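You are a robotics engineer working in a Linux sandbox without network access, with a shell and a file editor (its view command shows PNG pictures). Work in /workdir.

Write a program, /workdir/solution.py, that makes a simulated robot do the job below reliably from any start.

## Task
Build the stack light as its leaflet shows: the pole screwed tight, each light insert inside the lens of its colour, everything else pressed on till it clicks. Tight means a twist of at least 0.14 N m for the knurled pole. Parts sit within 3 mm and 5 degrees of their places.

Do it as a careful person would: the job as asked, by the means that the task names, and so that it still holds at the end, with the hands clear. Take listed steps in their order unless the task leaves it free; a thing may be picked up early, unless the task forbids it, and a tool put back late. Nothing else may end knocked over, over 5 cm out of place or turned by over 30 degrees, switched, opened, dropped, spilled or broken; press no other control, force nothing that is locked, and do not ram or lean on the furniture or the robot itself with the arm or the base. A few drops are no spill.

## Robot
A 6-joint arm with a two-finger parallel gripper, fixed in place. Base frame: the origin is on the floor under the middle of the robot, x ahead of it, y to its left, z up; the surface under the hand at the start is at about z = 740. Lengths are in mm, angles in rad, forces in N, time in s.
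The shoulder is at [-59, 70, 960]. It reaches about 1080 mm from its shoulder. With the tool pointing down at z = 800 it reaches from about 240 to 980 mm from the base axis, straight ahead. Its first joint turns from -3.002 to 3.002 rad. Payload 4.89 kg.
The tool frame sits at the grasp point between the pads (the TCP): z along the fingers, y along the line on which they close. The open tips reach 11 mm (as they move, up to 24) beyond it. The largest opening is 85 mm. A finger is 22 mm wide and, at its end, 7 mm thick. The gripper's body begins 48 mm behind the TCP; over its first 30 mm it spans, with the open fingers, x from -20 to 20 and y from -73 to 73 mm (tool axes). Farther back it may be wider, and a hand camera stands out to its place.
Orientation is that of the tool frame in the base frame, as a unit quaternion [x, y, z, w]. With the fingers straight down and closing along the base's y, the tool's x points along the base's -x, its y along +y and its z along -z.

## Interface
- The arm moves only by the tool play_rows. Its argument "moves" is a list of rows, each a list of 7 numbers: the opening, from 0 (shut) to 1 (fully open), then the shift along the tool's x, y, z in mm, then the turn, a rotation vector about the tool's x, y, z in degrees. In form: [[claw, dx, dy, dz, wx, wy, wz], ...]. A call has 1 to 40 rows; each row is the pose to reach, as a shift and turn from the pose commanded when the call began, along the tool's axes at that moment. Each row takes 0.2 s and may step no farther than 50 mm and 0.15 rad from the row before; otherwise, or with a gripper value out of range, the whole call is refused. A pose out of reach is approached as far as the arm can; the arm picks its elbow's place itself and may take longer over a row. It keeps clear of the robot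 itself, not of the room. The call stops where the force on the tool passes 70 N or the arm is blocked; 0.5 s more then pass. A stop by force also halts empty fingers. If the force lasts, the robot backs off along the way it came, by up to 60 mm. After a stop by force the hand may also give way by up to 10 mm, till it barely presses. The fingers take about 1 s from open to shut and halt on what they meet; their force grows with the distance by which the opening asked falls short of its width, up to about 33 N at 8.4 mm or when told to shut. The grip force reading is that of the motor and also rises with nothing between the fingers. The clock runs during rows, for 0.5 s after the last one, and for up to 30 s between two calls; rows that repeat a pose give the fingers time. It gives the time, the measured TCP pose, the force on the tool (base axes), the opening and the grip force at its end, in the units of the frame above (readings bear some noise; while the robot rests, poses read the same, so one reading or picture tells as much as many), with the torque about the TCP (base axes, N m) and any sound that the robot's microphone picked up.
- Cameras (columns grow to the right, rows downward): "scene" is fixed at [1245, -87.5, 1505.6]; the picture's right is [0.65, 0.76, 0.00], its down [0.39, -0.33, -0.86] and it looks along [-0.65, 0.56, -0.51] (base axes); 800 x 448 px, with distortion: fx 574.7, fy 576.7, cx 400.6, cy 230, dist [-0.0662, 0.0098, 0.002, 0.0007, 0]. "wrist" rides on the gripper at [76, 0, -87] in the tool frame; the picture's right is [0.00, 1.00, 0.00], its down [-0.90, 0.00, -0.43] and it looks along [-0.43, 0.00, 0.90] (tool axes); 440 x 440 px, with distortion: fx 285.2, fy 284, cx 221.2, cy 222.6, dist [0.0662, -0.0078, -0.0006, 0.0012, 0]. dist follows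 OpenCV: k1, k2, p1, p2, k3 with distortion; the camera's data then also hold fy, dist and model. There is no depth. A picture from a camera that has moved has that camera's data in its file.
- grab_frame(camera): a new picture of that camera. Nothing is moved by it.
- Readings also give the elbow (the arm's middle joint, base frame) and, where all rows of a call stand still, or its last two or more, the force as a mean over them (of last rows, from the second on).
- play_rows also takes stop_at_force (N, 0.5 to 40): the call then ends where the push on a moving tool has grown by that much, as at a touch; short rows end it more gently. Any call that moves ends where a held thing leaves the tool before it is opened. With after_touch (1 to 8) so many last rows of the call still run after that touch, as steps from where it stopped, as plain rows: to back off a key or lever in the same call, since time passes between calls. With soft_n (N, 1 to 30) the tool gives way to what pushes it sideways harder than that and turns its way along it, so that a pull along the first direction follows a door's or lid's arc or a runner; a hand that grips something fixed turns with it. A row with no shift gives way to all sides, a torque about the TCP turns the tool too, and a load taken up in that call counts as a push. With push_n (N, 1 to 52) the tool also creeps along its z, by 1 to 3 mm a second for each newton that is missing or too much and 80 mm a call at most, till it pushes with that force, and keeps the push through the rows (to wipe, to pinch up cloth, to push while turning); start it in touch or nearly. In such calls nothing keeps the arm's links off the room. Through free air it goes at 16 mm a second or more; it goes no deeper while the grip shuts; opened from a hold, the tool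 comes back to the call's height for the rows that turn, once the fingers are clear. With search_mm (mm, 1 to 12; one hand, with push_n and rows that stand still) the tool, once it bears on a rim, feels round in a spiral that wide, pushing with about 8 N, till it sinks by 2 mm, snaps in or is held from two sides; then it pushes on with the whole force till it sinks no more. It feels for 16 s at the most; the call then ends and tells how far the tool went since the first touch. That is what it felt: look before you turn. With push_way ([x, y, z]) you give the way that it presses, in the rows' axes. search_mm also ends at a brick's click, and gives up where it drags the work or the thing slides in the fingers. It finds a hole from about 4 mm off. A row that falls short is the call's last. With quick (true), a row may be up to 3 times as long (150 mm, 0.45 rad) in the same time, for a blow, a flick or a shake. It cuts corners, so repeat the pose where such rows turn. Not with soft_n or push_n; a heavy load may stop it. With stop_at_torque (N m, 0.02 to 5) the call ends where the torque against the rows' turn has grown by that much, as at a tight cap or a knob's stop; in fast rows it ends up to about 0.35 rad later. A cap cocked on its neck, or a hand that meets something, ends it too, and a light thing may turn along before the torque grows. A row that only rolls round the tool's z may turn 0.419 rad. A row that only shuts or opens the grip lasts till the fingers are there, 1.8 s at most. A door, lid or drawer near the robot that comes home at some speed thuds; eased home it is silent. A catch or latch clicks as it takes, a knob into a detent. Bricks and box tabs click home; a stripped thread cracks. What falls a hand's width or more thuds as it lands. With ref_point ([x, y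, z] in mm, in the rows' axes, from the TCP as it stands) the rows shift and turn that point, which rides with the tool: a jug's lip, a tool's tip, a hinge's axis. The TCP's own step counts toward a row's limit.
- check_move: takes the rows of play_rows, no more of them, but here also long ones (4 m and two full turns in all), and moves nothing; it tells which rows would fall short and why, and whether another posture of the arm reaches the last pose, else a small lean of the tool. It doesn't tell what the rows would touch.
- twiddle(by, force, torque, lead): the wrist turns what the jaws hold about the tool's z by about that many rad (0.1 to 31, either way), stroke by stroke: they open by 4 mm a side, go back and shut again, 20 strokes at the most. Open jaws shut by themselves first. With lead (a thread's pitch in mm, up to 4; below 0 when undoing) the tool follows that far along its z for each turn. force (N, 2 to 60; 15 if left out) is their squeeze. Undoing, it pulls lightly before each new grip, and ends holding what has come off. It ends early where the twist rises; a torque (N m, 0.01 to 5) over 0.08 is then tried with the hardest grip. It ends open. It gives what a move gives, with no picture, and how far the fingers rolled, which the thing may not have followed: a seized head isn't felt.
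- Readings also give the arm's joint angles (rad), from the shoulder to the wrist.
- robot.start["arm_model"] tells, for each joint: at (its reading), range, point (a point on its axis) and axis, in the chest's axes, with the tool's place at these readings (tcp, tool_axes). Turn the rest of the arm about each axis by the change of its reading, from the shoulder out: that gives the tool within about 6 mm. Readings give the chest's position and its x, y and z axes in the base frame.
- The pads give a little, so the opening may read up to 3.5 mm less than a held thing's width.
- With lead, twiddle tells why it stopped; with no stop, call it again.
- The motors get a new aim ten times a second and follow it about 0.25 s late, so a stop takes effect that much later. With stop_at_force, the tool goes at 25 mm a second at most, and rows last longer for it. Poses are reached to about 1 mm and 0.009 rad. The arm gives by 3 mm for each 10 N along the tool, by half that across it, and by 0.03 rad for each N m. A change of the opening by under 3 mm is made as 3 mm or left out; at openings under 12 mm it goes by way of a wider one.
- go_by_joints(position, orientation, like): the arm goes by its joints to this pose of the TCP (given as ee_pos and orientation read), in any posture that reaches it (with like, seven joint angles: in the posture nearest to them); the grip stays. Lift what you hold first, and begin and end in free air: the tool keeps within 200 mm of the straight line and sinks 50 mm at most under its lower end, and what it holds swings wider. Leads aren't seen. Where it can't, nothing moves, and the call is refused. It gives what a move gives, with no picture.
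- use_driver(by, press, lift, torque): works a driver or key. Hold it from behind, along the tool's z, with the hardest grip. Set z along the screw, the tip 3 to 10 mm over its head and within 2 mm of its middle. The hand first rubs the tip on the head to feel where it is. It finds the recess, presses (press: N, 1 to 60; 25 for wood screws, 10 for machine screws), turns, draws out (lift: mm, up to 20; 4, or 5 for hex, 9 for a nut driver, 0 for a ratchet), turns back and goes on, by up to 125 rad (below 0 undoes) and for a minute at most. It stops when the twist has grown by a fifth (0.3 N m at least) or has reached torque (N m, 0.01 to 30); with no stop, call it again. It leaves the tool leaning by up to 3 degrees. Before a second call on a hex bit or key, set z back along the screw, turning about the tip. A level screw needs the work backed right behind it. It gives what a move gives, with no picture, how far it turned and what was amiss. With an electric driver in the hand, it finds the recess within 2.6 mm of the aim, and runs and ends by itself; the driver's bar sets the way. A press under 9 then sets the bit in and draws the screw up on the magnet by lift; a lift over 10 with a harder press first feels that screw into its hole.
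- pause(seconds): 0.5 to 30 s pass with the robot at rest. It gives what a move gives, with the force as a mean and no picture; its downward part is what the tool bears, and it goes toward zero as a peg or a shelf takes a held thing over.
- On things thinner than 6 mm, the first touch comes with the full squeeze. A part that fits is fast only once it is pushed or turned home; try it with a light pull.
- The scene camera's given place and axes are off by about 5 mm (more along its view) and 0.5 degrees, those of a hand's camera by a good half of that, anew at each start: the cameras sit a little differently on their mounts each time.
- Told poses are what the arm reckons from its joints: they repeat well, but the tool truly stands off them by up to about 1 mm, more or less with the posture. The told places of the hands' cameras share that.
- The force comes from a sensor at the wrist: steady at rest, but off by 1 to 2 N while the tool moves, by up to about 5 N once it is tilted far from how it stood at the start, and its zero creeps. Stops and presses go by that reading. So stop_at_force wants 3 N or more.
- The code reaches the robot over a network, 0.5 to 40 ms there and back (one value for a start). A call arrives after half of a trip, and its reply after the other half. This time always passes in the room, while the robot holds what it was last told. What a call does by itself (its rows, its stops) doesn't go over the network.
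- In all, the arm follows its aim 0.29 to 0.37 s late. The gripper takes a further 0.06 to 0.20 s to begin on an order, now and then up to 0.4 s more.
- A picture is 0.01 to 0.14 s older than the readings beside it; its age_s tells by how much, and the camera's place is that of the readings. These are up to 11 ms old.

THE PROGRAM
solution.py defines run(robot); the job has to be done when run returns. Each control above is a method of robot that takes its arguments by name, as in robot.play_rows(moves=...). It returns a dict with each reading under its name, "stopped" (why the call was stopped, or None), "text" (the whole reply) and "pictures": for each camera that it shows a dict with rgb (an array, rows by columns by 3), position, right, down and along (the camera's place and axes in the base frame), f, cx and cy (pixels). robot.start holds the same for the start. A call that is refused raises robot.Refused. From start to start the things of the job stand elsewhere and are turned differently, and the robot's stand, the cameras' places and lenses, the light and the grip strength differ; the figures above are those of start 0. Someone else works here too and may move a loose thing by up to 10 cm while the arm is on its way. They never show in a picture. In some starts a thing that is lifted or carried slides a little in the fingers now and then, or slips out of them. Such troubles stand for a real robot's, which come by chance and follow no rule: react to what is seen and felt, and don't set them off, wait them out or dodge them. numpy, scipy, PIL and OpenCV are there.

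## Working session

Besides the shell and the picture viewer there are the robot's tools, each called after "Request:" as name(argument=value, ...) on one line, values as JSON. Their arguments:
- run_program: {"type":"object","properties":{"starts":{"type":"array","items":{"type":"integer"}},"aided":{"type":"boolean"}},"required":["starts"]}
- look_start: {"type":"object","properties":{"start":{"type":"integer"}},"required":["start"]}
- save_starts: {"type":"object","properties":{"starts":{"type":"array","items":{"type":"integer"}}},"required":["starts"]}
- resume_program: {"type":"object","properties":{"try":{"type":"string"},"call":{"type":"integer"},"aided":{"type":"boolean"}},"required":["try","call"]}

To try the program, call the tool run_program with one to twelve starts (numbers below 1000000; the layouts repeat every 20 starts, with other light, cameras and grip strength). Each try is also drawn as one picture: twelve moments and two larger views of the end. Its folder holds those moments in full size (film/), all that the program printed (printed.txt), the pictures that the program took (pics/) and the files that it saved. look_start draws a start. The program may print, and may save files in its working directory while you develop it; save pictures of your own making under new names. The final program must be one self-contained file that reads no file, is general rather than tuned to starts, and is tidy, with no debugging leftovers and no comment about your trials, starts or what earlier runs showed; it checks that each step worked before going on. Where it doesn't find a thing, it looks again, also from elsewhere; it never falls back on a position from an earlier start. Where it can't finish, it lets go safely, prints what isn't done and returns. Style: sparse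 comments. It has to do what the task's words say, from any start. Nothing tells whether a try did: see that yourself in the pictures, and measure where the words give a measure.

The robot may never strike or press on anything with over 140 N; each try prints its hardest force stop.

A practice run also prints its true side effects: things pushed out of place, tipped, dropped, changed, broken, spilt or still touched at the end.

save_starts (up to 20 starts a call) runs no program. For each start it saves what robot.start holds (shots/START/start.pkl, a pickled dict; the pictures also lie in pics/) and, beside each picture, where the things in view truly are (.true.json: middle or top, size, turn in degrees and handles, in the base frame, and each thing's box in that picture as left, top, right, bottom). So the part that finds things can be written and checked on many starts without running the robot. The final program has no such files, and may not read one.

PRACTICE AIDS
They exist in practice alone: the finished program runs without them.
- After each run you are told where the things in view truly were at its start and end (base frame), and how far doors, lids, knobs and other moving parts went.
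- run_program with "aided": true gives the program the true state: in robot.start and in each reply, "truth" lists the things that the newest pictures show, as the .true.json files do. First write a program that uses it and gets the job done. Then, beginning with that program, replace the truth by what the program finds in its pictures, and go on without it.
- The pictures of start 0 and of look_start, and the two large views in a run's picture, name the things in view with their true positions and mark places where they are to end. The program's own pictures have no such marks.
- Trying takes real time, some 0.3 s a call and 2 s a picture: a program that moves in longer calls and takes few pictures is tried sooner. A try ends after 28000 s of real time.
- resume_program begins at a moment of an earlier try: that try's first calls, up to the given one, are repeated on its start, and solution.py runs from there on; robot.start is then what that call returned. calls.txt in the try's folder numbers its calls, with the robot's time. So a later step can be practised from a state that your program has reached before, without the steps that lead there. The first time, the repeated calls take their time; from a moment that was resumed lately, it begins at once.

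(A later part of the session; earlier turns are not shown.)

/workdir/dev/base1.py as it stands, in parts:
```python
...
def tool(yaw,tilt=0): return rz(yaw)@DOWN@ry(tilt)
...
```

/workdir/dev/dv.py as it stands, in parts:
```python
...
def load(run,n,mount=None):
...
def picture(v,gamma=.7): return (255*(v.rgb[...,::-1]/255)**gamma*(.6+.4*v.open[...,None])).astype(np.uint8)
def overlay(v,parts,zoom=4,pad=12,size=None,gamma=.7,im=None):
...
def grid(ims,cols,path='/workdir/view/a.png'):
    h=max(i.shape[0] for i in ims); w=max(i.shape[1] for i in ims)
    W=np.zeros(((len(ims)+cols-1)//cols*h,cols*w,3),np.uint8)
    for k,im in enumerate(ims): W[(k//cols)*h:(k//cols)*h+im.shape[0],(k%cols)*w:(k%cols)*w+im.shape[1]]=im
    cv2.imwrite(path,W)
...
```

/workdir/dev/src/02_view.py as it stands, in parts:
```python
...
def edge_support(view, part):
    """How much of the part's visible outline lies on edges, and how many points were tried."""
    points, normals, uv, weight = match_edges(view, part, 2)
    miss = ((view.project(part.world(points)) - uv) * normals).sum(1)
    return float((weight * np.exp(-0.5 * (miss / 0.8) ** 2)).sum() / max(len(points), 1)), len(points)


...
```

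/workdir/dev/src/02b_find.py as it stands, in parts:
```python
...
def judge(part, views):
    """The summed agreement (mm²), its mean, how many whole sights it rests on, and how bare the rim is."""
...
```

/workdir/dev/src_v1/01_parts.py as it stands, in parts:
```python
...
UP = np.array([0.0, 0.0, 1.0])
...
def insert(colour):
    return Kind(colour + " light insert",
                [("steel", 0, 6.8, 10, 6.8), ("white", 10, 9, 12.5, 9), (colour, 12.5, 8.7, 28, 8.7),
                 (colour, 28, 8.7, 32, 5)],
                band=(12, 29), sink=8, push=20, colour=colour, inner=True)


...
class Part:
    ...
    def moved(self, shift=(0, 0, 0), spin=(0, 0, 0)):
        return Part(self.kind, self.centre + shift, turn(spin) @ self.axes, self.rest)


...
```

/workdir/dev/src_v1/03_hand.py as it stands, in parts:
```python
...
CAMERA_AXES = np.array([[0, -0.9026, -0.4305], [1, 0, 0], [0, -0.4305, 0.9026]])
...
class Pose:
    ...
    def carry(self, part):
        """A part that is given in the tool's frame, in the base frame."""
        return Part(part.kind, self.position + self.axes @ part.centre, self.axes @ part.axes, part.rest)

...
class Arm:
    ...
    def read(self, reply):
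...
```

```bash
cd /workdir; sed -n 1150,1200p runs/024_start65/log.txt | cut -c1-230; cat dev/t_slide2.py
```

```text
  = handle   [1.7s]
handle top cover False
approach top cover False
   #640 rows1  t 1260.2 p [237.8 518.1 838. ] F [1.4 0.3 0.3] M [-0.13, 0.09, 0.07] w 60.8 0.0  
   #641 rows10  t 1262.9 p [210.2 535.  839.8] F [-0.6 -0.1  0.1] M [0.01, -0.11, -0.02] w 60.8 0.0  
look top cover
   #643 shot 78
  = look <top cover up [209.9 534.1 748.5] h0 err [-0.1 -0.9  0.5] tilt 0>  [0.3s]
  = approach (G(P[209.9 534.1 764.5] h-180 t0.00 w46 c-0.3), None, None)  [0.5s]
pick G(P[209.9 534.1 764.5] h-180 t0.00 w46 c-0.3)
   #644 rows2  t 1265.3 p [209.4 533.9 819.9] F [-0.4  0.2  0. ] M [-0.05, -0.06, 0.01] w 60.8 0.0  
   #645 rows14 {'stop_at_force': 5} t 1268.8 p [209.6 533.7 764.5] F [-0.2 -0.4  0. ] M [0.04, -0.04, 0.02] w 60.8 0.1  
      miss [-0.3 -0.4 -0. ] [-0.1 -0.2 -0.1]
   #646 rows1  t 1270.9 p [209.6 533.7 764.6] F [-0.2 -0.5  0. ] M [0.06, -0.04, 0.01] w 45.7 40.8  
   #647 rows7  t 1273.2 p [209.6 533.9 839.5] F [-0.5 -0.4 -0.4] M [0.05, -0.08, -0.02] w 45.7 40.7  
  = pick  [ 0.2  0.  16.1] upright 0.2 err [-0.2 -1.   0.4] tilt 0 [0.0s]
mount top cover
   #648 rows9  t 1275.7 p [ 210.2  534.5 1099.9] F [-0.6  0.4  0. ] M [-0.06, -0.09, -0.02] w 45.7 2.7  
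   #649 rows7  t 1277.7 p [ 369.9  573.9 1030.6] F [-0.3 -0.1  0.2] M [-0.02, -0.05, 0.0] w 45.7 40.0  
check_hold
   #651 shot 79
  = check_hold V [ 0.2  0.1 37.1] upright 0.2 err [-12.1   3.  -15.4] tilt 2 [0.2s]
   #652 rows3  t 1280.3 p [ 369.6  574.1 1051.9] F [-1.3 -0.1 -0.9] M [0.01, -0.19, -0.02] w 45.7 40.4  
enter top cover P[ 369.3  574.1 1007.6] h-195 t0.00
   #653 rows9 {'stop_at_force': 5} t 1282.7 p [ 369.8  574.1 1021. ] F [-0.1  0.2 -0.4] M [-0.03, -0.02, 0.0] w 45.7 40.0  
      miss [0.5 0.  0.4] [0.3 0.1 0.1]
   #654 rows13 {'stop_at_force': 4} t 1286.0 p [ 368.9  574.2 1003.5] F [-1.  -0.4 -0.1] M [0.05, -0.14, -0.01] w 45.7 40.0  
      miss [-0.4  0.1 -0.1] [0.3 0.1 0.1]
  = enter True  [0.0s]
   #655 rows1  t 1287.3 p [ 368.9  574.3 1003.5] F [-0.9 -0.2 -0.2] M [0.01, -0.1, 0.0] w 60.5 0.0  {'heard': 'thud'}
   #656 rows4  t 1288.7 p [ 368.9  574.1 1028. ] F [-0.5 -0.6 -0.8] M [0.07, -0.06, -0.03] w 60.5 0.0  {'heard': 'thud, thud'}
press
   #657 rows2 {'stop_at_force': 5} t 1289.8 p [ 369.6  574.7 1027.8] F [-0.1 -0.3 -0.7] M [0.02, -0.01, -0.02] w 60.5 0.0  
      miss [-0.   0.8 -0.4] [-0.2 -0.1  0. ]
   #658 rows1  t 1291.5 p [ 369.6  574.7 1027.8] F [ 0.  -0.4 -0.7] M [0.04, 0.01, -0.02] w 0.0 33.4  
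   #659 rows6 {'stop_at_force': 5} t 1293.3 p [ 370.2  574.1 1011.3] F [-0.2 -0.1  0.2] M [0.01, -0.02, 0.0] w 0.0 33.2  
      miss [0.6 0.2 0.1] [0.3 0.2 0. ]
   #660 rows11 {'stop_at_force': 4} t 1296.2 p [370.1 573.8 997.9] F [-0.3  0.   0.2] M [-0.01, -0.06, 0.02] w 0.0 33.2  
      miss [ 0.5 -0.1  0.7] [0.2 0.2 0. ]
   #661 rows5  t 1297.8 p [ 369.   574.1 1033.5] F [-0.6  0.3 -0.4] M [-0.05, -0.1, -0.03] w 0.0 33.1  
  = press False  [0.0s]
   mount raised Setback('the top cover did not click home')
   handle raised Setback('the top cover did not click home')
handle top cover False
take_off top cover
   #662 rows1  t 1300.0 p [ 369.   574.1 1033.3] F [-0.7  0.4 -0.5] M [-0.04, -0.1, -0.02] w 79.9 0.0  
   #663 rows3  t 1301.4 p [ 369.2  574.4 1072.5] F [-0.9 -0.2  0.3] M [0.02, -0.12, -0.01] w 79.6 0.1  
   #664 rows18 {'stop_at_force': 4} t 1305.6 p [369.8 573.9 998.1] F [-0.3 -0.3  0.5] M [0.03, -0.04, 0.0] w 79.6 0.2  
      miss [ 0.2 -0.   0.1] [-0.1  0.2  0.1]
   #665 rows1  t 1307.1 p [369.8 573.9 998.2] F [-0.5 -0.4  0.3] M [0.06, -0.09, 0.0] w 38.9 0.2  
   #666 rows14  t 1310.6 p [ 369.8  573.7 1073.1] F [-0.9 -0.4 -0.2] M [0.06, -0.14, -0.01] w 38.9 0.0  
import sys; sys.path.insert(0,'/workdir/dev')
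from dv import *
D=pickle.load(open('/workdir/dev/held.pkl','rb'))
R=[]
for d,n,c,tilt in D:
    v=load(d,n); p=v.tool.carry(v.held); e=p.centre-c
    S=np.arange(-3,32.,0.7)
    sup=np.array([edge_support(v,p.moved(-s*UP)) for s in S])
    R.append((d,n,p.kind.name,e,abs(v.tool.axes[2,2]),S,sup))
pickle.dump(R,open('/tmp/sl.pkl','wb'))
```

```bash
cd /workdir; cat > /tmp/a.py <<'E'
import sys; sys.path.insert(0,'/workdir/dev')
from dv import *
v=load('runs/024_start65',79)
p=v.tool.carry(v.held)
t=[x for x in v.s['truth'] if 'cover' in x['name']][0]; print(t, p.centre, v.tool.axes)
q=replace(p,centre=np.array(t['centre'],float))
grid([picture(v),overlay(v,[p],size=440,pad=60),overlay(v,[q],size=440,pad=60),overlay(v,[p.moved(-21*UP)],size=440,pad=60)],2)
for z in [p,q,p.moved(-21*UP)]: print(edge_support(v,z))
E
python /tmp/a.py; cat dev/slips.py
```

```text
{'name': 'black top cover', 'centre': [382.0, 571.0, 1009.0], 'size': [46.0, 46.0, 17.0], 'yaw': 38.0, 'tilt': 2, 'foot_top_z': [1000.0, 1019.0]} [ 369.84  573.96 1014.6 ] [[ 0.97 -0.26  0.  ]
 [-0.26 -0.97  0.  ]
 [ 0.   -0.   -1.  ]]
(0.009766411793799189, 74)
(0.22678197832553681, 91)
(0.2551438058257994, 101)
import sys,re,collections,glob
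C=collections.defaultdict(lambda:[0,0]); per=[]
for d in sys.argv[1:]:
    try: L=open(d+'/log.txt').read().split('\n')
    except: continue
    cur=None; n=0; k=0; kind=''
    for l in L:
        if l.startswith('handle'): kind=re.sub(r'(green|red|orange) ','',l[7:]).rsplit(' ',1)[0]
        m=re.match(r'pick G\(P.* t(\S+) w',l)
        if m: cur=(kind,m[1].replace('-0.00','0.00')); C[cur][0]+=1; k+=1
        if 'handle raised' in l and 'slipped' in l: C[cur][1]+=1; n+=1
    per.append((d.split('start')[1],n))
for k in sorted(C): print(k,C[k])
print(' '.join(f'{a}:{b}' for a,b in per))
```

View /workdir/view/a.png

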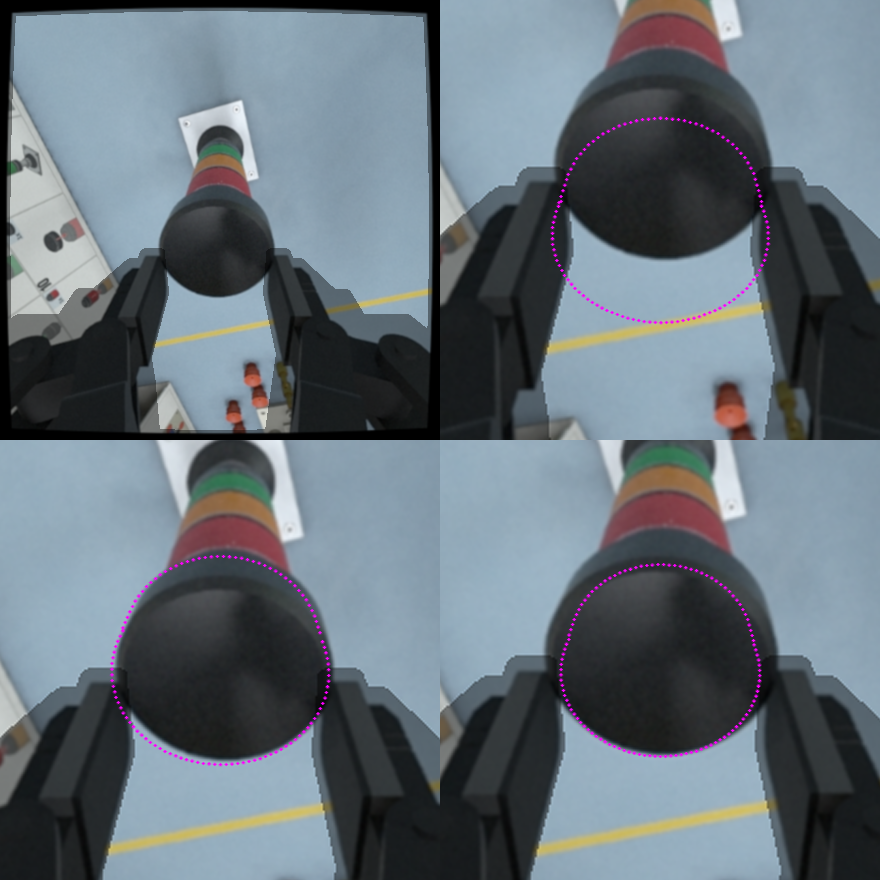

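```bash
cd /workdir; cat > dev/t_held.py <<'E'
import sys; sys.path.insert(0,'/workdir/dev')
from dv import *
import re
nm={'terminal base':'black terminal base','top cover':'black top cover'}
D=[]
for d in sorted(glob.glob('/workdir/runs/0*_start*')):
    try: L=open(d+'/log.txt').read().split('\n')
    except: continue
    for i,l in enumerate(L):
        if l=='check_hold':
            m=re.search(r'shot (\d+)',L[i+1]+L[i+2] if i+2<len(L) else '')
            if not m: continue
            n=int(m[1])
            try: s=pickle.load(open(f'{d}/shot{n:03d}.pkl','rb'))
            except: continue
            if not s.get('held') or not s.get('truth'): continue
            t=[x for x in s['truth'] if x['name']==nm.get(s['held'][0],s['held'][0])]
            if not t: continue
            pic=s['pic']; ax=np.array([pic['right'],pic['down'],pic['along']]).T@CAMERA_AXES.T
            e=(np.array(t[0]['centre'])-s['p'])@ax-s['held'][1]
            D.append((d,n,s['held'][0],e,t[0]['tilt'],abs(ax[2,2]),s['stack']))
pickle.dump(D,open('/workdir/dev/held2.pkl','wb'))
print(len(D))
for d,n,k,e,tilt,up,st in D:
    if np.abs(e).max()>2.2: print(d[14:],n,k,e.round(1),tilt,round(up,2))
E
python dev/t_held.py
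```

```text
1086
014_start5 27 green light insert [-1.5 -0.1  2.6] 0 1.0
014_start5 29 green lens [-0.9 -0.7  3.1] 0 1.0
014_start5 46 red lens [ 0.2 -0.9  5.2] 0 1.0
016_start14 17 knurled pole [ 0.2 -0.3 15.4] 0 1.0
016_start14 18 knurled pole [ 1.   0.3 16.3] 1 1.0
016_start16 61 red lens [-0.  -0.2 24. ] 0 1.0
016_start16 62 red lens [-0.2  0.  23.2] 1 1.0
016_start16 63 red lens [ 0.1 -0.1 23. ] 1 1.0
016_start16 64 red lens [ 0.4 -0.2 22.9] 2 1.0
016_start16 66 red lens [0.5 0.1 3.8] 0 1.0
016_start16 68 top cover [-0.6  0.1  8.1] 1 1.0
016_start17 21 knurled pole [ 0.3 -0.4  9.8] 1 1.0
016_start17 22 knurled pole [-0.2 -1.   9.7] 0 1.0
016_start17 26 terminal base [ 0.7 -0.6  4.5] 1 1.0
016_start17 66 top cover [-1.   0.  -2.4] 173 1.0
016_start18 29 orange light insert [-2.1  0.2  3.4] 90 1.0
016_start5 19 knurled pole [1.3 0.1 3. ] 7 0.53
016_start5 36 green lens [-0.   1.2  5.7] 0 1.0
016_start5 51 red lens [ 0.6 -1.5  7.8] 1 1.0
019_start31 47 knurled pole [-0.7  0.3  3. ] 179 0.64
019_start32 31 top cover [ 3.5  0.6 -1.7] 97 0.75
019_start34 32 terminal base [11.   0.2 18.8] 88 0.53
021_start46 17 knurled pole [-0.2  0.3  4.5] 8 0.52
021_start49 59 red lens [0.2 0.  5.1] 0 1.0
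022_start54 29 green lens [ 0.6 -0.2  3.4] 0 1.0
022_start57 39 orange lens [ 0.1  0.7 -2.4] 1 1.0
022_start61 43 red lens [0.3 0.3 4.7] 1 1.0
023_start63 35 knurled pole [-1.4 -0.4  5.7] 87 0.96
023_start65 21 knurled pole [ 0.4 -0.9  2.4] 3 0.53
023_start66 19 knurled pole [ 2.6 -0.1  4.8] 95 1.0
023_start68 23 terminal base [ 6.1  0.6 -6.2] 24 1.0
023_start68 24 terminal base [ 6.1 -0.4 -6.5] 14 1.0
023_start68 25 terminal base [ 7.  -0.  -6.6] 14 1.0
023_start69 21 knurled pole [-3.8  0.1 16.4] 20 0.64
024_start63 17 knurled pole [ 9.3 -0.3 11.6] 47 0.53
024_start63 69 red light insert [ 0.3 -0.5  2.3] 0 1.0
024_start63 74 red lens [ 0.2 -0.7  6. ] 1 1.0
024_start63 77 red lens [ 0.3 -0.1  3.4] 0 1.0
024_start64 81 top cover [ 3.5  0.1 -1.1] 85 0.75
024_start65 43 green lens [ 0.8 -0.5 10.7] 1 1.0
024_start65 79 top cover [12.5 -0.3  5.6] 2 1.0
024_start66 15 knurled pole [-8.6  0.2 28.5] 20 1.0
024_start66 47 green lens [-3.5  0.4 -0.8] 9 1.0
024_start66 63 orange light insert [-1.8 -0.5 -5. ] 7 1.0
024_start68 41 terminal base [-2.   0.1 -2.3] 3 0.75
024_start68 56 green lens [11.7  0.1 -2.3] 17 1.0
024_start68 74 orange lens [ 0.7 -0.5  5.7] 0 1.0
024_start68 88 red lens [11.9  0.3 -2.6] 19 1.0
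024_start70 104 orange light insert [12.8 -0.8 -7.9] 0 1.0
024_start72 26 terminal base [ 0.2 -0.5 10. ] 0 1.0
024_start72 32 green light insert [-9.5  0.4 -8.9] 0 1.0
024_start72 34 green light insert [-0.2  0.2  3.2] 0 1.0
024_start72 36 green lens [-9.1  0.5 -1.1] 17 1.0
024_start72 56 red light insert [-1.9  0.9  2.2] 1 0.75
024_start72 89 top cover [-3.1 -0.2  0.4] 88 0.54
```

```bash
cd /workdir; cat > /tmp/b.py <<'E'
import glob,re,collections,numpy as np
C=collections.defaultdict(list)
for d in sorted(glob.glob('runs/02[0-4]_start*')):
    L=open(d+'/log.txt').read().split('\n')
    for i,l in enumerate(L):
        m=re.match(r'enter (.*) P\[(.*?)\]',l)
        if m:
            home=float(m[2].split()[2]); j=i+1; last=None
            while j<len(L) and not L[j].startswith('  = enter') and 'raised' not in L[j]:
                if 'stop_at_force' in L[j]: last=L[j]
                j+=1
            if not last: continue
            z=float(re.search(r' p \[(.*?)\]',last)[1].split()[2])
            touched=bool(re.search(r' w \S+ \S+ \S',last)) and ('touch' in last or 'force' in last.split(' w ')[1])
            k=re.sub('(green|red|orange) ','',m[1])
            C[k].append((z-home,touched))
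            if not touched: print(d,i,k,round(z-home,1),last.split(' w ')[1][:60],L[j])
for k,v in C.items():
    a=np.array([x for x,t in v if t]); print(k,len(v),np.percentile(a,[0,2,10,50,90,98,100]).round(1))
E
python /tmp/b.py
cat > /tmp/c.py <<'E'
import sys; sys.path.insert(0,'/workdir/dev')
from dv import *
import collections,re
D=pickle.load(open('/workdir/dev/held2.pkl','rb'))
C=collections.defaultdict(list)
for d,n,k,e,tilt,up,st in D:
    if np.abs(e).max()<1.8 and int(d.split('runs/')[1][:3])>=19:
        v=load(d,n); p=v.tool.carry(v.held)
        s=max(edge_support(v,p.moved(-x*UP))[0] for x in (-1.4,-.7,0,.7,1.4))
        C[re.sub('(green|red|orange) ','',k),up>0.99].append((s,judge(p,[v])[1],d[14:],n))
for k,v in C.items():
    a=np.array([x[:2] for x in v]); print(k,len(v),np.percentile(a[:,0],[0,2,10,50,90]).round(2),np.percentile(a[:,1],[0,2,10,50,90]).round(2),sorted(v)[0][2:])
E
python /tmp/c.py
```

```text
runs/021_start44 672 lens 37.0 45.1 42.2      enter raised Setback('the orange lens slipped out of the fingers')
runs/021_start44 834 lens -4.0 45.1 42.3     = enter True  [0.0s]
runs/024_start65 1172 top cover -4.1 45.7 40.0     = enter True  [0.0s]
knurled pole 41 [ 5.1  5.2  5.3  5.5  5.8 11.2 14.6]
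terminal base 41 [ 1.   1.1  1.2  1.5  9.5 13.5 18.8]
light insert 101 [ 0.6  1.   1.3  1.6  1.9  6.1 11.1]
lens 101 [-1.   1.1  1.3  1.6  2.2  3.7  9.2]
top cover 31 [-0.7  0.3  1.6  1.9  2.2  4.7  8. ]
('top cover', np.False_) 20 [0.35 0.36 0.47 0.69 0.8 ] [0.73 0.76 0.83 0.95 1.02] ('024_start72', 79)
('terminal base', np.False_) 15 [0.36 0.37 0.43 0.56 0.7 ] [0.75 0.78 0.85 0.91 0.99] ('019_start31', 43)
('knurled pole', np.False_) 55 [0.11 0.23 0.35 0.56 0.68] [-0.09 -0.03  0.06  0.66  0.76] ('019_start31', 59)
('light insert', np.False_) 147 [0.29 0.37 0.42 0.51 0.65] [-0.03  0.39  0.53  0.9   1.36] ('019_start31', 78)
('lens', np.False_) 37 [0.22 0.23 0.27 0.46 0.72] [0.4  0.46 0.71 1.03 1.25] ('021_start44', 68)
('knurled pole', np.True_) 55 [0.29 0.3  0.38 0.5  0.64] [0.13 0.14 0.2  0.24 0.78] ('020_start36', 15)
('terminal base', np.True_) 42 [0.48 0.51 0.63 0.73 0.8 ] [0.75 0.75 0.8  0.87 0.9 ] ('021_start45', 30)
('light insert', np.True_) 160 [0.23 0.26 0.4  0.52 0.64] [0.57 0.61 0.85 1.04 1.27] ('020_start40', 15)
('lens', np.True_) 99 [0.43 0.44 0.5  0.61 0.69] [0.82 0.9  0.96 1.04 1.07] ('024_start65', 51)
('top cover', np.True_) 31 [0.48 0.5  0.53 0.57 0.61] [0.86 0.86 0.86 0.99 1.02] ('020_start42', 39)
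```

```bash
cd /workdir; sed -n 815,850p runs/021_start44/log.txt | cut -c1-200; grep -n "search_mm" runs/02[0-2]_start*/log.txt | cut -c1-260 | head -20
```

```text
   #471 rows4  t 936.0 p [169.1 622.2 899.5] F [-0.2 -1.2 -2.6] M [0.23, 0.19, -0.06] w 59.7 0.1  
   #472 rows12  t 939.0 p [129.8 646.5 847.7] F [-1.  -0.1 -1.3] M [0.01, -0.17, 0.01] w 59.7 0.1  
look orange lens
   #474 shot 71
  = look <orange lens up [130.2 645.7 766. ] h0 err [ 1.2 -0.3  0. ] tilt 0>  [0.4s]
  = approach (G(P[130.2 645.7 772.9] h0 t0.00 w45.4 c-0.7), None, None)  [0.6s]
pick G(P[130.2 645.7 772.9] h0 t0.00 w45.4 c-0.7)
   #475 rows2  t 941.4 p [130.2 645.  828.8] F [-0.6  0.1 -0.5] M [-0.02, -0.12, 0.03] w 59.7 0.1  
   #476 rows14 {'stop_at_force': 5} t 944.9 p [130.4 645.9 773.2] F [-0.8  0.  -0.9] M [-0.01, -0.13, 0.03] w 59.7 0.0  
      miss [0.2 0.2 0.3] [0.2 0.1 0.1]
   #477 rows1  t 946.9 p [130.5 645.9 773.3] F [-0.8  0.  -0.6] M [0.02, -0.14, 0.01] w 45.1 42.9  
   #478 rows7  t 949.0 p [130.4 645.5 847.9] F [-0.4  0.9 -2.5] M [-0.14, -0.08, 0.01] w 45.1 43.5  
  = pick  [0.3 0.  7.3] upright -0.2 err [ 1.1 -0.5 -0.4] tilt 0 [0.0s]
mount orange lens
   #479 rows7  t 951.1 p [ 130.1  647.  1030.3] F [-0.6  0.  -1.5] M [0.0, -0.11, 0.01] w 45.1 42.7  
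   #480 rows7  t 953.2 p [271.6 724.8 978.7] F [-1.1 -0.1 -1. ] M [0.02, -0.17, 0.01] w 45.1 42.6  
check_hold
   #482 shot 72
  = check_hold V [0.3 0.  7.3] upright -0.2 err [ 1.1 -0.  -0.2] tilt 0 [0.1s]
   #483 rows2  t 955.4 p [271.4 724.9 979.1] F [-0.7 -0.1 -0.6] M [0.02, -0.12, 0.02] w 45.1 43.1  
enter orange lens P[271.1 724.9 911.3] h-15 t-0.00
   #484 rows15 {'stop_at_force': 5} t 959.0 p [271.4 725.  924.5] F [-0.6  0.4 -0.5] M [-0.05, -0.11, 0.01] w 45.1 43.1  
      miss [0.3 0.1 0.2] [-0.1  0.1 -0.1]
   #485 rows13 {'stop_at_force': 4} t 962.3 p [271.4 724.9 907.3] F [-0.7 -0.2 -0.6] M [0.03, -0.13, 0.02] w 45.1 42.3  
      miss [ 0.3  0.  -0. ] [ 0.   0.1 -0.1]
  = enter True  [0.0s]
   #486 rows1  t 963.5 p [271.4 724.9 907.3] F [-0.8 -0.2 -0.4] M [0.04, -0.11, 0.02] w 59.1 0.0  
   #487 rows7  t 965.5 p [270.4 725.4 979. ] F [-1.   0.9 -1.2] M [-0.13, -0.15, -0.01] w 59.1 0.2  
press
   #488 rows2 {'stop_at_force': 5} t 966.6 p [270.5 725.5 978.9] F [-1.   0.8 -1.2] M [-0.12, -0.17, 0.0] w 59.1 0.0  
      miss [-0.4  0.5 -0.3] [ 0.1  0.  -0. ]
   #489 rows1  t 968.4 p [270.8 725.2 979. ] F [-1.1  0.1 -1.1] M [0.04, -0.19, 0.01] w 0.0 33.6  
   #490 rows6 {'stop_at_force': 5} t 970.2 p [271.  725.1 962.3] F [-0.4  0.  -1.3] M [-0.01, -0.08, 0.03] w 0.0 33.2  
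      miss [0.1 0.1 0.1] [ 0.1  0.  -0. ]
   #491 rows11 {'stop_at_force': 4} t 973.1 p [270.9 725.1 948.3] F [-1.2 -0.2 -1.1] M [0.05, -0.19, 0.02] w 0.0 33.5  
      miss [0.  0.1 0.1] [ 0.1  0.  -0. ]
runs/020_start41/log.txt:442:   #255 rows8 {'push_n': 8, 'search_mm': 4} t 549.1 p [369.3 625.  918.2] F [-0.6 -0.1  7.4] M [-0.06, 0.01, 0.02] w 17.9 40.8 stopped in row 8: it sank and bears again, or is held from two sides;  {'the tool went since the first t
runs/020_start43/log.txt:277:   #168 rows8 {'push_n': 8, 'search_mm': 4} t 379.5 p [319.7 573.9 875.7] F [-1.5 -1.2  7.6] M [0.01, -0.01, -0.01] w 17.6 37.2 stopped in row 8: it sank and bears again, or is held from two sides;  {'the tool went since the first 
runs/021_start45/log.txt:245:   #156 rows8 {'push_n': 8, 'search_mm': 4} t 354.8 p [369.4 577.1 851.4] F [-0.1 -0.9  7.8] M [0.14, 0.06, 0.02] w 45.9 28.8 stopped in row 8: it sank and bears again, or is held from two sides;  {'the tool went since the first to
runs/021_start45/log.txt:247:   #158 rows8 {'push_n': 8, 'search_mm': 8} t 361.7 p [369.7 575.1 851.6] F [ 0.  -1.9  7.4] M [0.1, 0.11, -0.01] w 45.9 28.9 stopped in row 8: it sank and bears again, or is held from two sides;  {'the tool went since the first to
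runs/021_start45/log.txt:418:   #255 rows8 {'push_n': 8, 'search_mm': 4} t 527.6 p [368.5 575.2 835.1] F [-2.1 -2.   6. ] M [0.12, 0.02, 0.0] w 45.6 28.0 stopped in row 8: it sank and bears again, or is held from two sides;  {'the tool went since the first tou
runs/021_start46/log.txt:458:   #271 rows8 {'push_n': 8, 'search_mm': 4} t 540.5 p [319.7 624.8 834.4] F [-0.5 -1.1  6.9] M [0.0, 0.06, 0.01] w 46.0 32.6 stopped in row 8: it sank and bears again, or is held from two sides;  {'the tool went since the first tou
runs/021_start46/log.txt:785:   #446 rows8 {'push_n': 8, 'search_mm': 4} t 852.4 p [321.6 624.1 917.6] F [-0.5 -2.   7.6] M [0.02, 0.07, 0.0] w 18.0 32.8 stopped in row 8: it sank and bears again, or is held from two sides;  {'the tool went since the first tou
runs/021_start47/log.txt:873:   #501 rows8 {'push_n': 8, 'search_mm': 4} t 1000.8 p [319.3 722.4 956. ] F [-1.8 -2.2  7.5] M [-0.03, -0.01, -0.04] w 45.5 41.2 stopped in row 8: it sank and bears again, or is held from two sides;  {'the tool went since the firs
runs/021_start48/log.txt:220:   #139 rows8 {'push_n': 8, 'search_mm': 4} t 328.5 p [371.6 674.6 885.4] F [ 0.3 -0.   7.5] M [-0.02, 0.0, -0.01] w 17.5 24.2 stopped in row 8: it sank and bears again, or is held from two sides;  {'the tool went since the first t
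runs/021_start48/log.txt:222:   #141 rows8 {'push_n': 8, 'search_mm': 8} t 336.8 p [371.  675.5 885.5] F [-1.   0.3  7.5] M [0.01, 0.05, 0.0] w 17.5 24.7 stopped in row 8: it sank and bears again, or is held from two sides;  {'the tool went since the first tou
runs/021_start49/log.txt:139:   #97 rows8 {'push_n': 8, 'search_mm': 4} t 160.8 p [491.1 533.9 821.9] F [-1.5 -0.3  7.9] M [0.02, 0.04, 0.01] w 21.6 29.9 stopped in row 8: it sank and bears again, or is held from two sides;  {'the tool went since the first tou
runs/021_start49/log.txt:141:   #99 rows8 {'push_n': 8, 'search_mm': 8} t 168.4 p [491.2 534.1 821.8] F [-0.7 -0.3  8.1] M [0.04, -0.01, 0.04] w 21.6 29.8 stopped in row 8: it sank and bears again, or is held from two sides;  {'the tool went since the first to
runs/022_start51/log.txt:169:   #113 rows8 {'push_n': 8, 'search_mm': 4} t 275.1 p [ 573.8 -320.6  833.7] F [0.5 1.6 4.1] M [0.02, 0.2, -0.02] w 46.0 35.6 stopped in row 8: it sank and bears again, or is held from two sides;  {'the tool went since the first to
runs/022_start56/log.txt:275:   #167 rows8 {'push_n': 8, 'search_mm': 4} t 382.9 p [320.2 725.6 875.5] F [-1.3 -0.5  8.3] M [-0.08, -0.06, -0.01] w 17.6 28.0 stopped in row 8: it sank and bears again, or is held from two sides;  {'the tool went since the first
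```

```bash
cd /workdir; sed -n 850,875p runs/021_start44/log.txt | cut -c1-200; sed -n 660,700p runs/021_start44/log.txt | cut -c1-200; cat runs/021_start44/printed.txt
```

```text
      miss [0.  0.1 0.1] [ 0.1  0.  -0. ]
   #492 rows5  t 974.7 p [270.8 724.6 984.7] F [-0.5  0.5 -1.7] M [-0.05, -0.09, 0.01] w 0.0 33.4  
  = press False  [0.0s]
   mount raised Setback('the orange lens did not click home')
   handle raised Setback('the orange lens did not click home')
handle orange lens False
approach orange lens False
   #493 rows1  t 976.5 p [271.1 724.5 984.7] F [-0.9  0.3 -1.6] M [-0.06, -0.15, 0.01] w 59.9 0.0  
   #494 rows3  t 977.8 p [270.9 724.6 988.6] F [-0.9  0.  -1.1] M [0.0, -0.16, 0.0] w 59.9 0.1  
look orange lens
   #496 shot 73
  = look <red lens up [501.1 652.7 766. ] h0 err [ 0.1 -0.3  0. ] tilt 0>  [0.4s]
find orange lens
   #497 rows6  t 981.0 p [ 239.3  733.1 1143.1] F [-0.4  0.3 -1.9] M [-0.02, -0.08, 0.01] w 59.9 0.1  
look orange lens
   #499 shot 74
  = look <red lens up [500.3 652.4 766. ] h0 err [-0.7 -0.6  0. ] tilt 0> <red light insert side [176.6 893.8 749. ] h120 err [-0.4  1.8  0. ] tilt 90>  [0.4s]
   #500 rows20  t 987.1 p [ 357.3  705.6 1128.1] F [-1.  -0.7 -0.9] M [0.1, -0.13, -0.01] w 59.9 0.0  
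   #501 rows8  t 989.4 p [ 401.5  690.2 1126.5] F [-0.6 -0.5 -1.3] M [0.07, -0.05, 0.01] w 59.9 0.1  
look orange lens
   #503 shot 75
  = look <top cover up [ 43.3 812.6 748.5] h0 err [3.3 1.6 0.5] tilt 0> <red light insert side [178.9 894.  749. ] h120 err [1.9 2.  0. ] tilt 90>  [0.5s]
   #504 rows21  t 995.7 p [ 171.1  700.4 1122.2] F [-0.3  1.2 -1.2] M [-0.14, -0.11, -0.07] w 59.9 0.1  
   #505 rows4  t 997.1 p [ 139.8  689.5 1126.9] F [-0.2  1.3 -0.9] M [-0.16, -0.11, -0.1] w 59.9 0.1  
look orange lens
   #507 shot 76
   #383 rows2  t 763.2 p [285.3 854.6 829.8] F [-0.8  0.2 -0.7] M [-0.04, -0.12, 0.02] w 59.9 0.0  
   #384 rows14 {'stop_at_force': 5} t 766.7 p [285.2 854.4 772.6] F [-0.7 -0.1 -0.7] M [0.0, -0.13, 0.03] w 59.9 0.0  
      miss [ 0.6 -0.  -0.3] [-0.1 -0.5 -0.1]
   #385 rows1  t 768.1 p [285.1 854.5 772.8] F [-0.7  0.  -0.6] M [0.0, -0.12, 0.02] w 45.1 42.5  
   #386 rows7  t 770.1 p [284.8 854.3 847.6] F [-0.9  0.  -1.5] M [0.0, -0.15, 0.02] w 45.1 41.8  
  = pick  [0.4 0.  6.8] upright -0.1 err [ 1.6 -0.  -0.2] tilt 1 [0.0s]
mount orange lens
   #387 rows7  t 772.3 p [ 271.   806.5 1029.7] F [-0.7 -0.3 -1.6] M [0.04, -0.1, 0.01] w 45.1 42.0  
   #388 rows6  t 774.1 p [271.4 724.6 978.8] F [ 0.2  0.4 -1.3] M [-0.06, 0.02, 0.02] w 45.1 42.2  
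check_hold
   #390 shot 59
  = check_hold V [0.4 0.  6.8] upright -0.1 err [1.  0.5 0. ] tilt 0 [0.2s]
   #391 rows2  t 776.4 p [271.  726.  978.8] F [-0.1 -0.1 -1.3] M [0.01, -0.02, 0.02] w 45.1 41.9  
enter orange lens P[271.  725.3 910.8] h60 t-0.00
   #392 rows8 {'stop_at_force': 5} t 778.6 p [270.6 725.2 947.8] F [-0.7  0.2 -1.3] M [-0.03, -0.12, 0.02] w 45.1 42.2  
      miss [-0.4 -0.2  0.4] [ 0.  -0.1 -0.1]
DROP orange lens [  0.   0. 207.] stack 5
   #393 rows1  t 780.3 p [270.6 725.2 947.8] F [-0.5  0.1 -1. ] M [-0.01, -0.08, 0.02] w 53.2 0.1  
   #394 rows1  t 781.7 p [270.6 725.2 947.9] F [-0.4  0.1 -0.8] M [-0.02, -0.07, 0.01] w 36.7 43.6  
   #395 rows4  t 783.1 p [270.9 725.1 987.3] F [-0.2 -0.4 -1.6] M [0.05, -0.03, 0.0] w 36.7 43.7  
   enter raised Setback('the orange lens slipped out of the fingers')
   mount raised Setback('the orange lens slipped out of the fingers')
   handle raised Setback('the orange lens slipped out of the fingers')
handle orange lens False
approach orange lens False
find orange lens
   #396 rows13  t 786.4 p [184.4 749.1 961.2] F [ 0.2  0.3 -1.1] M [-0.02, -0.02, 0.0] w 36.7 43.9  
look orange lens
   #398 shot 60
  = look <red lens up [498.1 653.8 766. ] h0 err [-2.9  0.8  0. ] tilt 0> <red light insert side [177.3 893.8 749. ] h119 err [0.3 1.8 0. ] tilt 90>  [0.5s]
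   #399 rows4  t 789.5 p [ 184.6  749.3 1029.7] F [ 0.   0.9 -2. ] M [-0.14, -0.06, -0.04] w 36.7 43.8  
   #400 rows21  t 794.3 p [344.5 709.5 969.7] F [-0.7 -1.1 -1. ] M [0.15, -0.1, 0.0] w 36.7 44.0  
   #401 rows8  t 796.5 p [401.1 690.4 959.3] F [-0.6 -0.2 -1.5] M [0.02, -0.04, 0.03] w 36.7 43.9  
look orange lens
   #403 shot 61
  = look <red light insert side [176.5 895.3 749. ] h124 err [-0.5  3.3  0. ] tilt 90>  [0.5s]
   #404 rows4  t 799.6 p [ 401.5  690.2 1029.7] F [-0.4 -1.3 -1.9] M [0.19, 0.0, -0.03] w 36.7 44.2  
   #405 rows21  t 804.4 p [170.6 700.4 960.6] F [ 0.5  0.9 -1.6] M [-0.1, -0.01, -0.05] w 36.7 43.9  {'heard': 'pop, pop, thud, thud'}
   #406 rows4  t 805.7 p [139.7 689.7 960.3] F [-0.7  1.4 -0.2] M [-0.17, -0.11, -0.1] w 1.9 1.2 stopped in row 4: the held thing left the tool; the commanded pose is  {'heard': 'thud', 'stopped in ro
   #407 rows14  t 815.0 p [ 242.4  615.  1026.8] F [-0.8 -0.4 -1.2] M [0.04, -0.11, 0.01] w 0.0 31.0  
   #408 rows13  t 818.2 p [ 401.5  690.8 1126.4] F [-1.4 -0.9 -1.9] M [0.13, -0.1, -0.02] w 0.0 31.2  
Trying again: the fingers did not get the green light insert.
DROP green lens [155. -91. 158.]
!! 185 {'heard': 'thud'}
Trying again: the green lens slipped out of the fingers.
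!! 200 {'heard': 'thud', 'stopped in row 6': 'the held thing left the tool; the commanded pose is now the measured one'}
Trying again: the green lens slipped out of the fingers.
DROP green lens [ 34. -17. 240.]
!! 214 {'heard': 'thud'}
Trying again: the green lens slipped out of the fingers.
Trying again: the green lens slipped out of the fingers.
!! 292 {'heard': 'thud', 'stopped in row 5': 'the held thing left the tool; the commanded pose is now the measured one'}
Trying again: the green lens slipped out of the fingers.
DROP orange lens [  0.   0. 207.]
Trying again: the orange lens slipped out of the fingers.
!! 405 {'heard': 'pop, pop, thud, thud'}
!! 406 {'heard': 'thud', 'stopped in row 4': 'the held thing left the tool; the commanded pose is now the measured one'}
DROP orange lens [ -9. 179. 160.]
!! 424 {'heard': 'thud'}
Trying again: the orange lens slipped out of the fingers.
Trying again: the orange lens did not click home.
Stopped: the orange lens was not found. Not fitted: orange lens, red light insert, red lens, top cover.
calls 575 shots 97 time 1103.3 cpu 89
```

```bash
cd /workdir; cat > /tmp/c.py <<'E'
import sys; sys.path.insert(0,'/workdir/dev')
from dv import *
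import collections,re
D=pickle.load(open('/workdir/dev/held2.pkl','rb'))
n2=0
for d,n,k,e,tilt,up,st in D:
    if int(d.split('runs/')[1][:3])<21 and np.abs(e).max()<3: continue
    if up<0.99: continue
    v=load(d,n); p=v.tool.carry(v.held)
    S=np.arange(-1.4,42,.7)
    s=np.array([edge_support(v,p.moved(-x*UP))[0] for x in S])
    if s.max()>0.42 and abs(S[s.argmax()]-e[2])<2.5 and abs(e[0])<2.5: continue
    t=time.time()
    X=np.arange(-15,15.1,1.0); Z=np.arange(-9,30,1.5)
    G=np.array([[edge_support(v,p.moved(x*v.tool.axes[:,0]-z*UP))[0] for z in Z] for x in X])
    i,j=np.unravel_index(G.argmax(),G.shape)
    print(d[14:],n,k,e.round(1),tilt,'| nominal %.2f line %.2f at %.1f | 2d %.2f at %.1f %.1f'%(s[S<1.5].max(),s.max(),S[s.argmax()],G.max(),X[i],Z[j]),'%.1fs'%(time.time()-t))
E
python /tmp/c.py
```

```text
016_start17 22 knurled pole [-0.2 -1.   9.7] 0 | nominal 0.03 line 0.38 at 9.8 | 2d 0.36 at -13.0 22.5 1.4s
021_start47 15 knurled pole [-0.2 -0.   0.2] 97 | nominal 0.39 line 0.39 at -0.7 | 2d 0.48 at -2.0 1.5 0.9s
022_start50 17 knurled pole [-0.4  0.3 -0.4] 0 | nominal 0.41 line 0.41 at -1.4 | 2d 0.59 at -1.0 0.0 1.3s
022_start51 27 green light insert [-0.7 -0.9  0.2] 0 | nominal 0.41 line 0.41 at 0.0 | 2d 0.63 at 3.0 -4.5 0.9s
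022_start56 15 knurled pole [ 0.3  0.1 -0.4] 97 | nominal 0.32 line 0.32 at 0.0 | 2d 0.35 at 3.0 -3.0 0.8s
022_start56 44 red light insert [ 0.6 -0.9  0.5] 90 | nominal 0.39 line 0.39 at 0.0 | 2d 0.53 at 2.0 -3.0 0.9s
022_start57 37 orange light insert [-1.   0.3 -0.1] 0 | nominal 0.38 line 0.38 at 0.0 | 2d 0.59 at 3.0 -4.5 0.8s
022_start57 39 orange lens [ 0.1  0.7 -2.4] 1 | nominal 0.14 line 0.14 at -1.4 | 2d 0.58 at 0.0 -3.0 1.2s
022_start58 33 orange light insert [ 0.4  0.3 -0.4] 0 | nominal 0.37 line 0.37 at 0.0 | 2d 0.45 at 3.0 -4.5 0.8s
022_start60 15 red light insert [-1.6 -0.9 -0.8] 101 | nominal 0.26 line 0.26 at 2.8 | 2d 0.27 at 1.0 1.5 0.9s
022_start60 32 orange light insert [0.2 0.6 0.2] 90 | nominal 0.40 line 0.40 at 0.0 | 2d 0.53 at 2.0 -3.0 1.3s
022_start61 15 knurled pole [-0.1 -0.   0.1] 97 | nominal 0.30 line 0.30 at 0.0 | 2d 0.36 at -7.0 6.0 1.3s
023_start62 30 green light insert [ 0.6  0.4 -0.3] 0 | nominal 0.41 line 0.41 at 0.7 | 2d 0.64 at 3.0 -4.5 0.8s
023_start62 42 orange light insert [ 0.3 -0.2  0.2] 0 | nominal 0.35 line 0.35 at 0.0 | 2d 0.38 at 5.0 -9.0 0.8s
023_start65 15 green light insert [-0.1 -0.8  0. ] 94 | nominal 0.23 line 0.24 at 2.1 | 2d 0.27 at -5.0 9.0 0.9s
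023_start66 19 knurled pole [ 2.6 -0.1  4.8] 95 | nominal 0.15 line 0.31 at 9.1 | 2d 0.37 at 10.0 -4.5 0.9s
023_start67 15 knurled pole [-0.4  0.   0.5] 97 | nominal 0.37 line 0.37 at -0.7 | 2d 0.45 at -2.0 1.5 1.0s
023_start68 23 terminal base [ 6.1  0.6 -6.2] 24 | nominal 0.06 line 0.12 at 31.5 | 2d 0.19 at 13.0 1.5 1.7s
023_start68 24 terminal base [ 6.1 -0.4 -6.5] 14 | nominal 0.24 line 0.24 at -0.7 | 2d 0.26 at -1.0 0.0 1.7s
023_start68 25 terminal base [ 7.  -0.  -6.6] 14 | nominal 0.24 line 0.24 at -0.7 | 2d 0.26 at -1.0 0.0 2.5s
024_start63 15 knurled pole [ 0.3 -1.  -0.2] 98 | nominal 0.39 line 0.39 at 0.0 | 2d 0.39 at 0.0 0.0 0.8s
024_start64 43 green light insert [-0.4 -0.3 -0. ] 0 | nominal 0.40 line 0.40 at 0.7 | 2d 0.69 at 3.0 -4.5 0.9s
024_start64 65 red light insert [ 0.9  0.4 -0.1] 90 | nominal 0.42 line 0.42 at -0.7 | 2d 0.43 at 2.0 -3.0 0.9s
024_start64 71 red light insert [-0.3  0.8 -0.1] 100 | nominal 0.31 line 0.31 at -0.7 | 2d 0.35 at 2.0 -3.0 1.1s
024_start65 15 green light insert [ 0.1 -0.5 -0. ] 99 | nominal 0.25 line 0.25 at 0.7 | 2d 0.26 at -6.0 9.0 1.4s
024_start65 79 top cover [12.5 -0.3  5.6] 2 | nominal 0.01 line 0.26 at 21.0 | 2d 0.42 at 12.0 7.5 1.1s
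024_start66 15 knurled pole [-8.6  0.2 28.5] 20 | nominal 0.00 line 0.15 at 13.3 | 2d 0.21 at -15.0 9.0 0.9s
024_start66 47 green lens [-3.5  0.4 -0.8] 9 | nominal 0.12 line 0.13 at 2.1 | 2d 0.45 at 0.0 -3.0 1.2s
024_start66 63 orange light insert [-1.8 -0.5 -5. ] 7 | nominal 0.16 line 0.16 at 0.7 | 2d 0.41 at -4.0 -1.5 0.9s
024_start68 56 green lens [11.7  0.1 -2.3] 17 | nominal 0.04 line 0.35 at 11.2 | 2d 0.29 at 0.0 10.5 1.2s
024_start68 88 red lens [11.9  0.3 -2.6] 19 | nominal 0.01 line 0.19 at 11.2 | 2d 0.23 at 13.0 0.0 1.2s
024_start70 23 green light insert [ 0.7 -0.1  0.6] 90 | nominal 0.42 line 0.42 at 0.0 | 2d 0.53 at 2.0 -3.0 0.9s
024_start70 104 orange light insert [12.8 -0.8 -7.9] 0 | nominal 0.01 line 0.41 at 18.2 | 2d 0.55 at 12.0 -6.0 0.9s
024_start72 32 green light insert [-9.5  0.4 -8.9] 0 | nominal 0.03 line 0.04 at 6.3 | 2d 0.59 at -13.0 -3.0 0.8s
024_start72 36 green lens [-9.1  0.5 -1.1] 17 | nominal 0.04 line 0.06 at 8.4 | 2d 0.27 at -5.0 -3.0 1.2s
024_start72 40 orange light insert [ 0.8 -0.2 -0.1] 90 | nominal 0.39 line 0.39 at -0.7 | 2d 0.42 at 3.0 -4.5 1.0s
```

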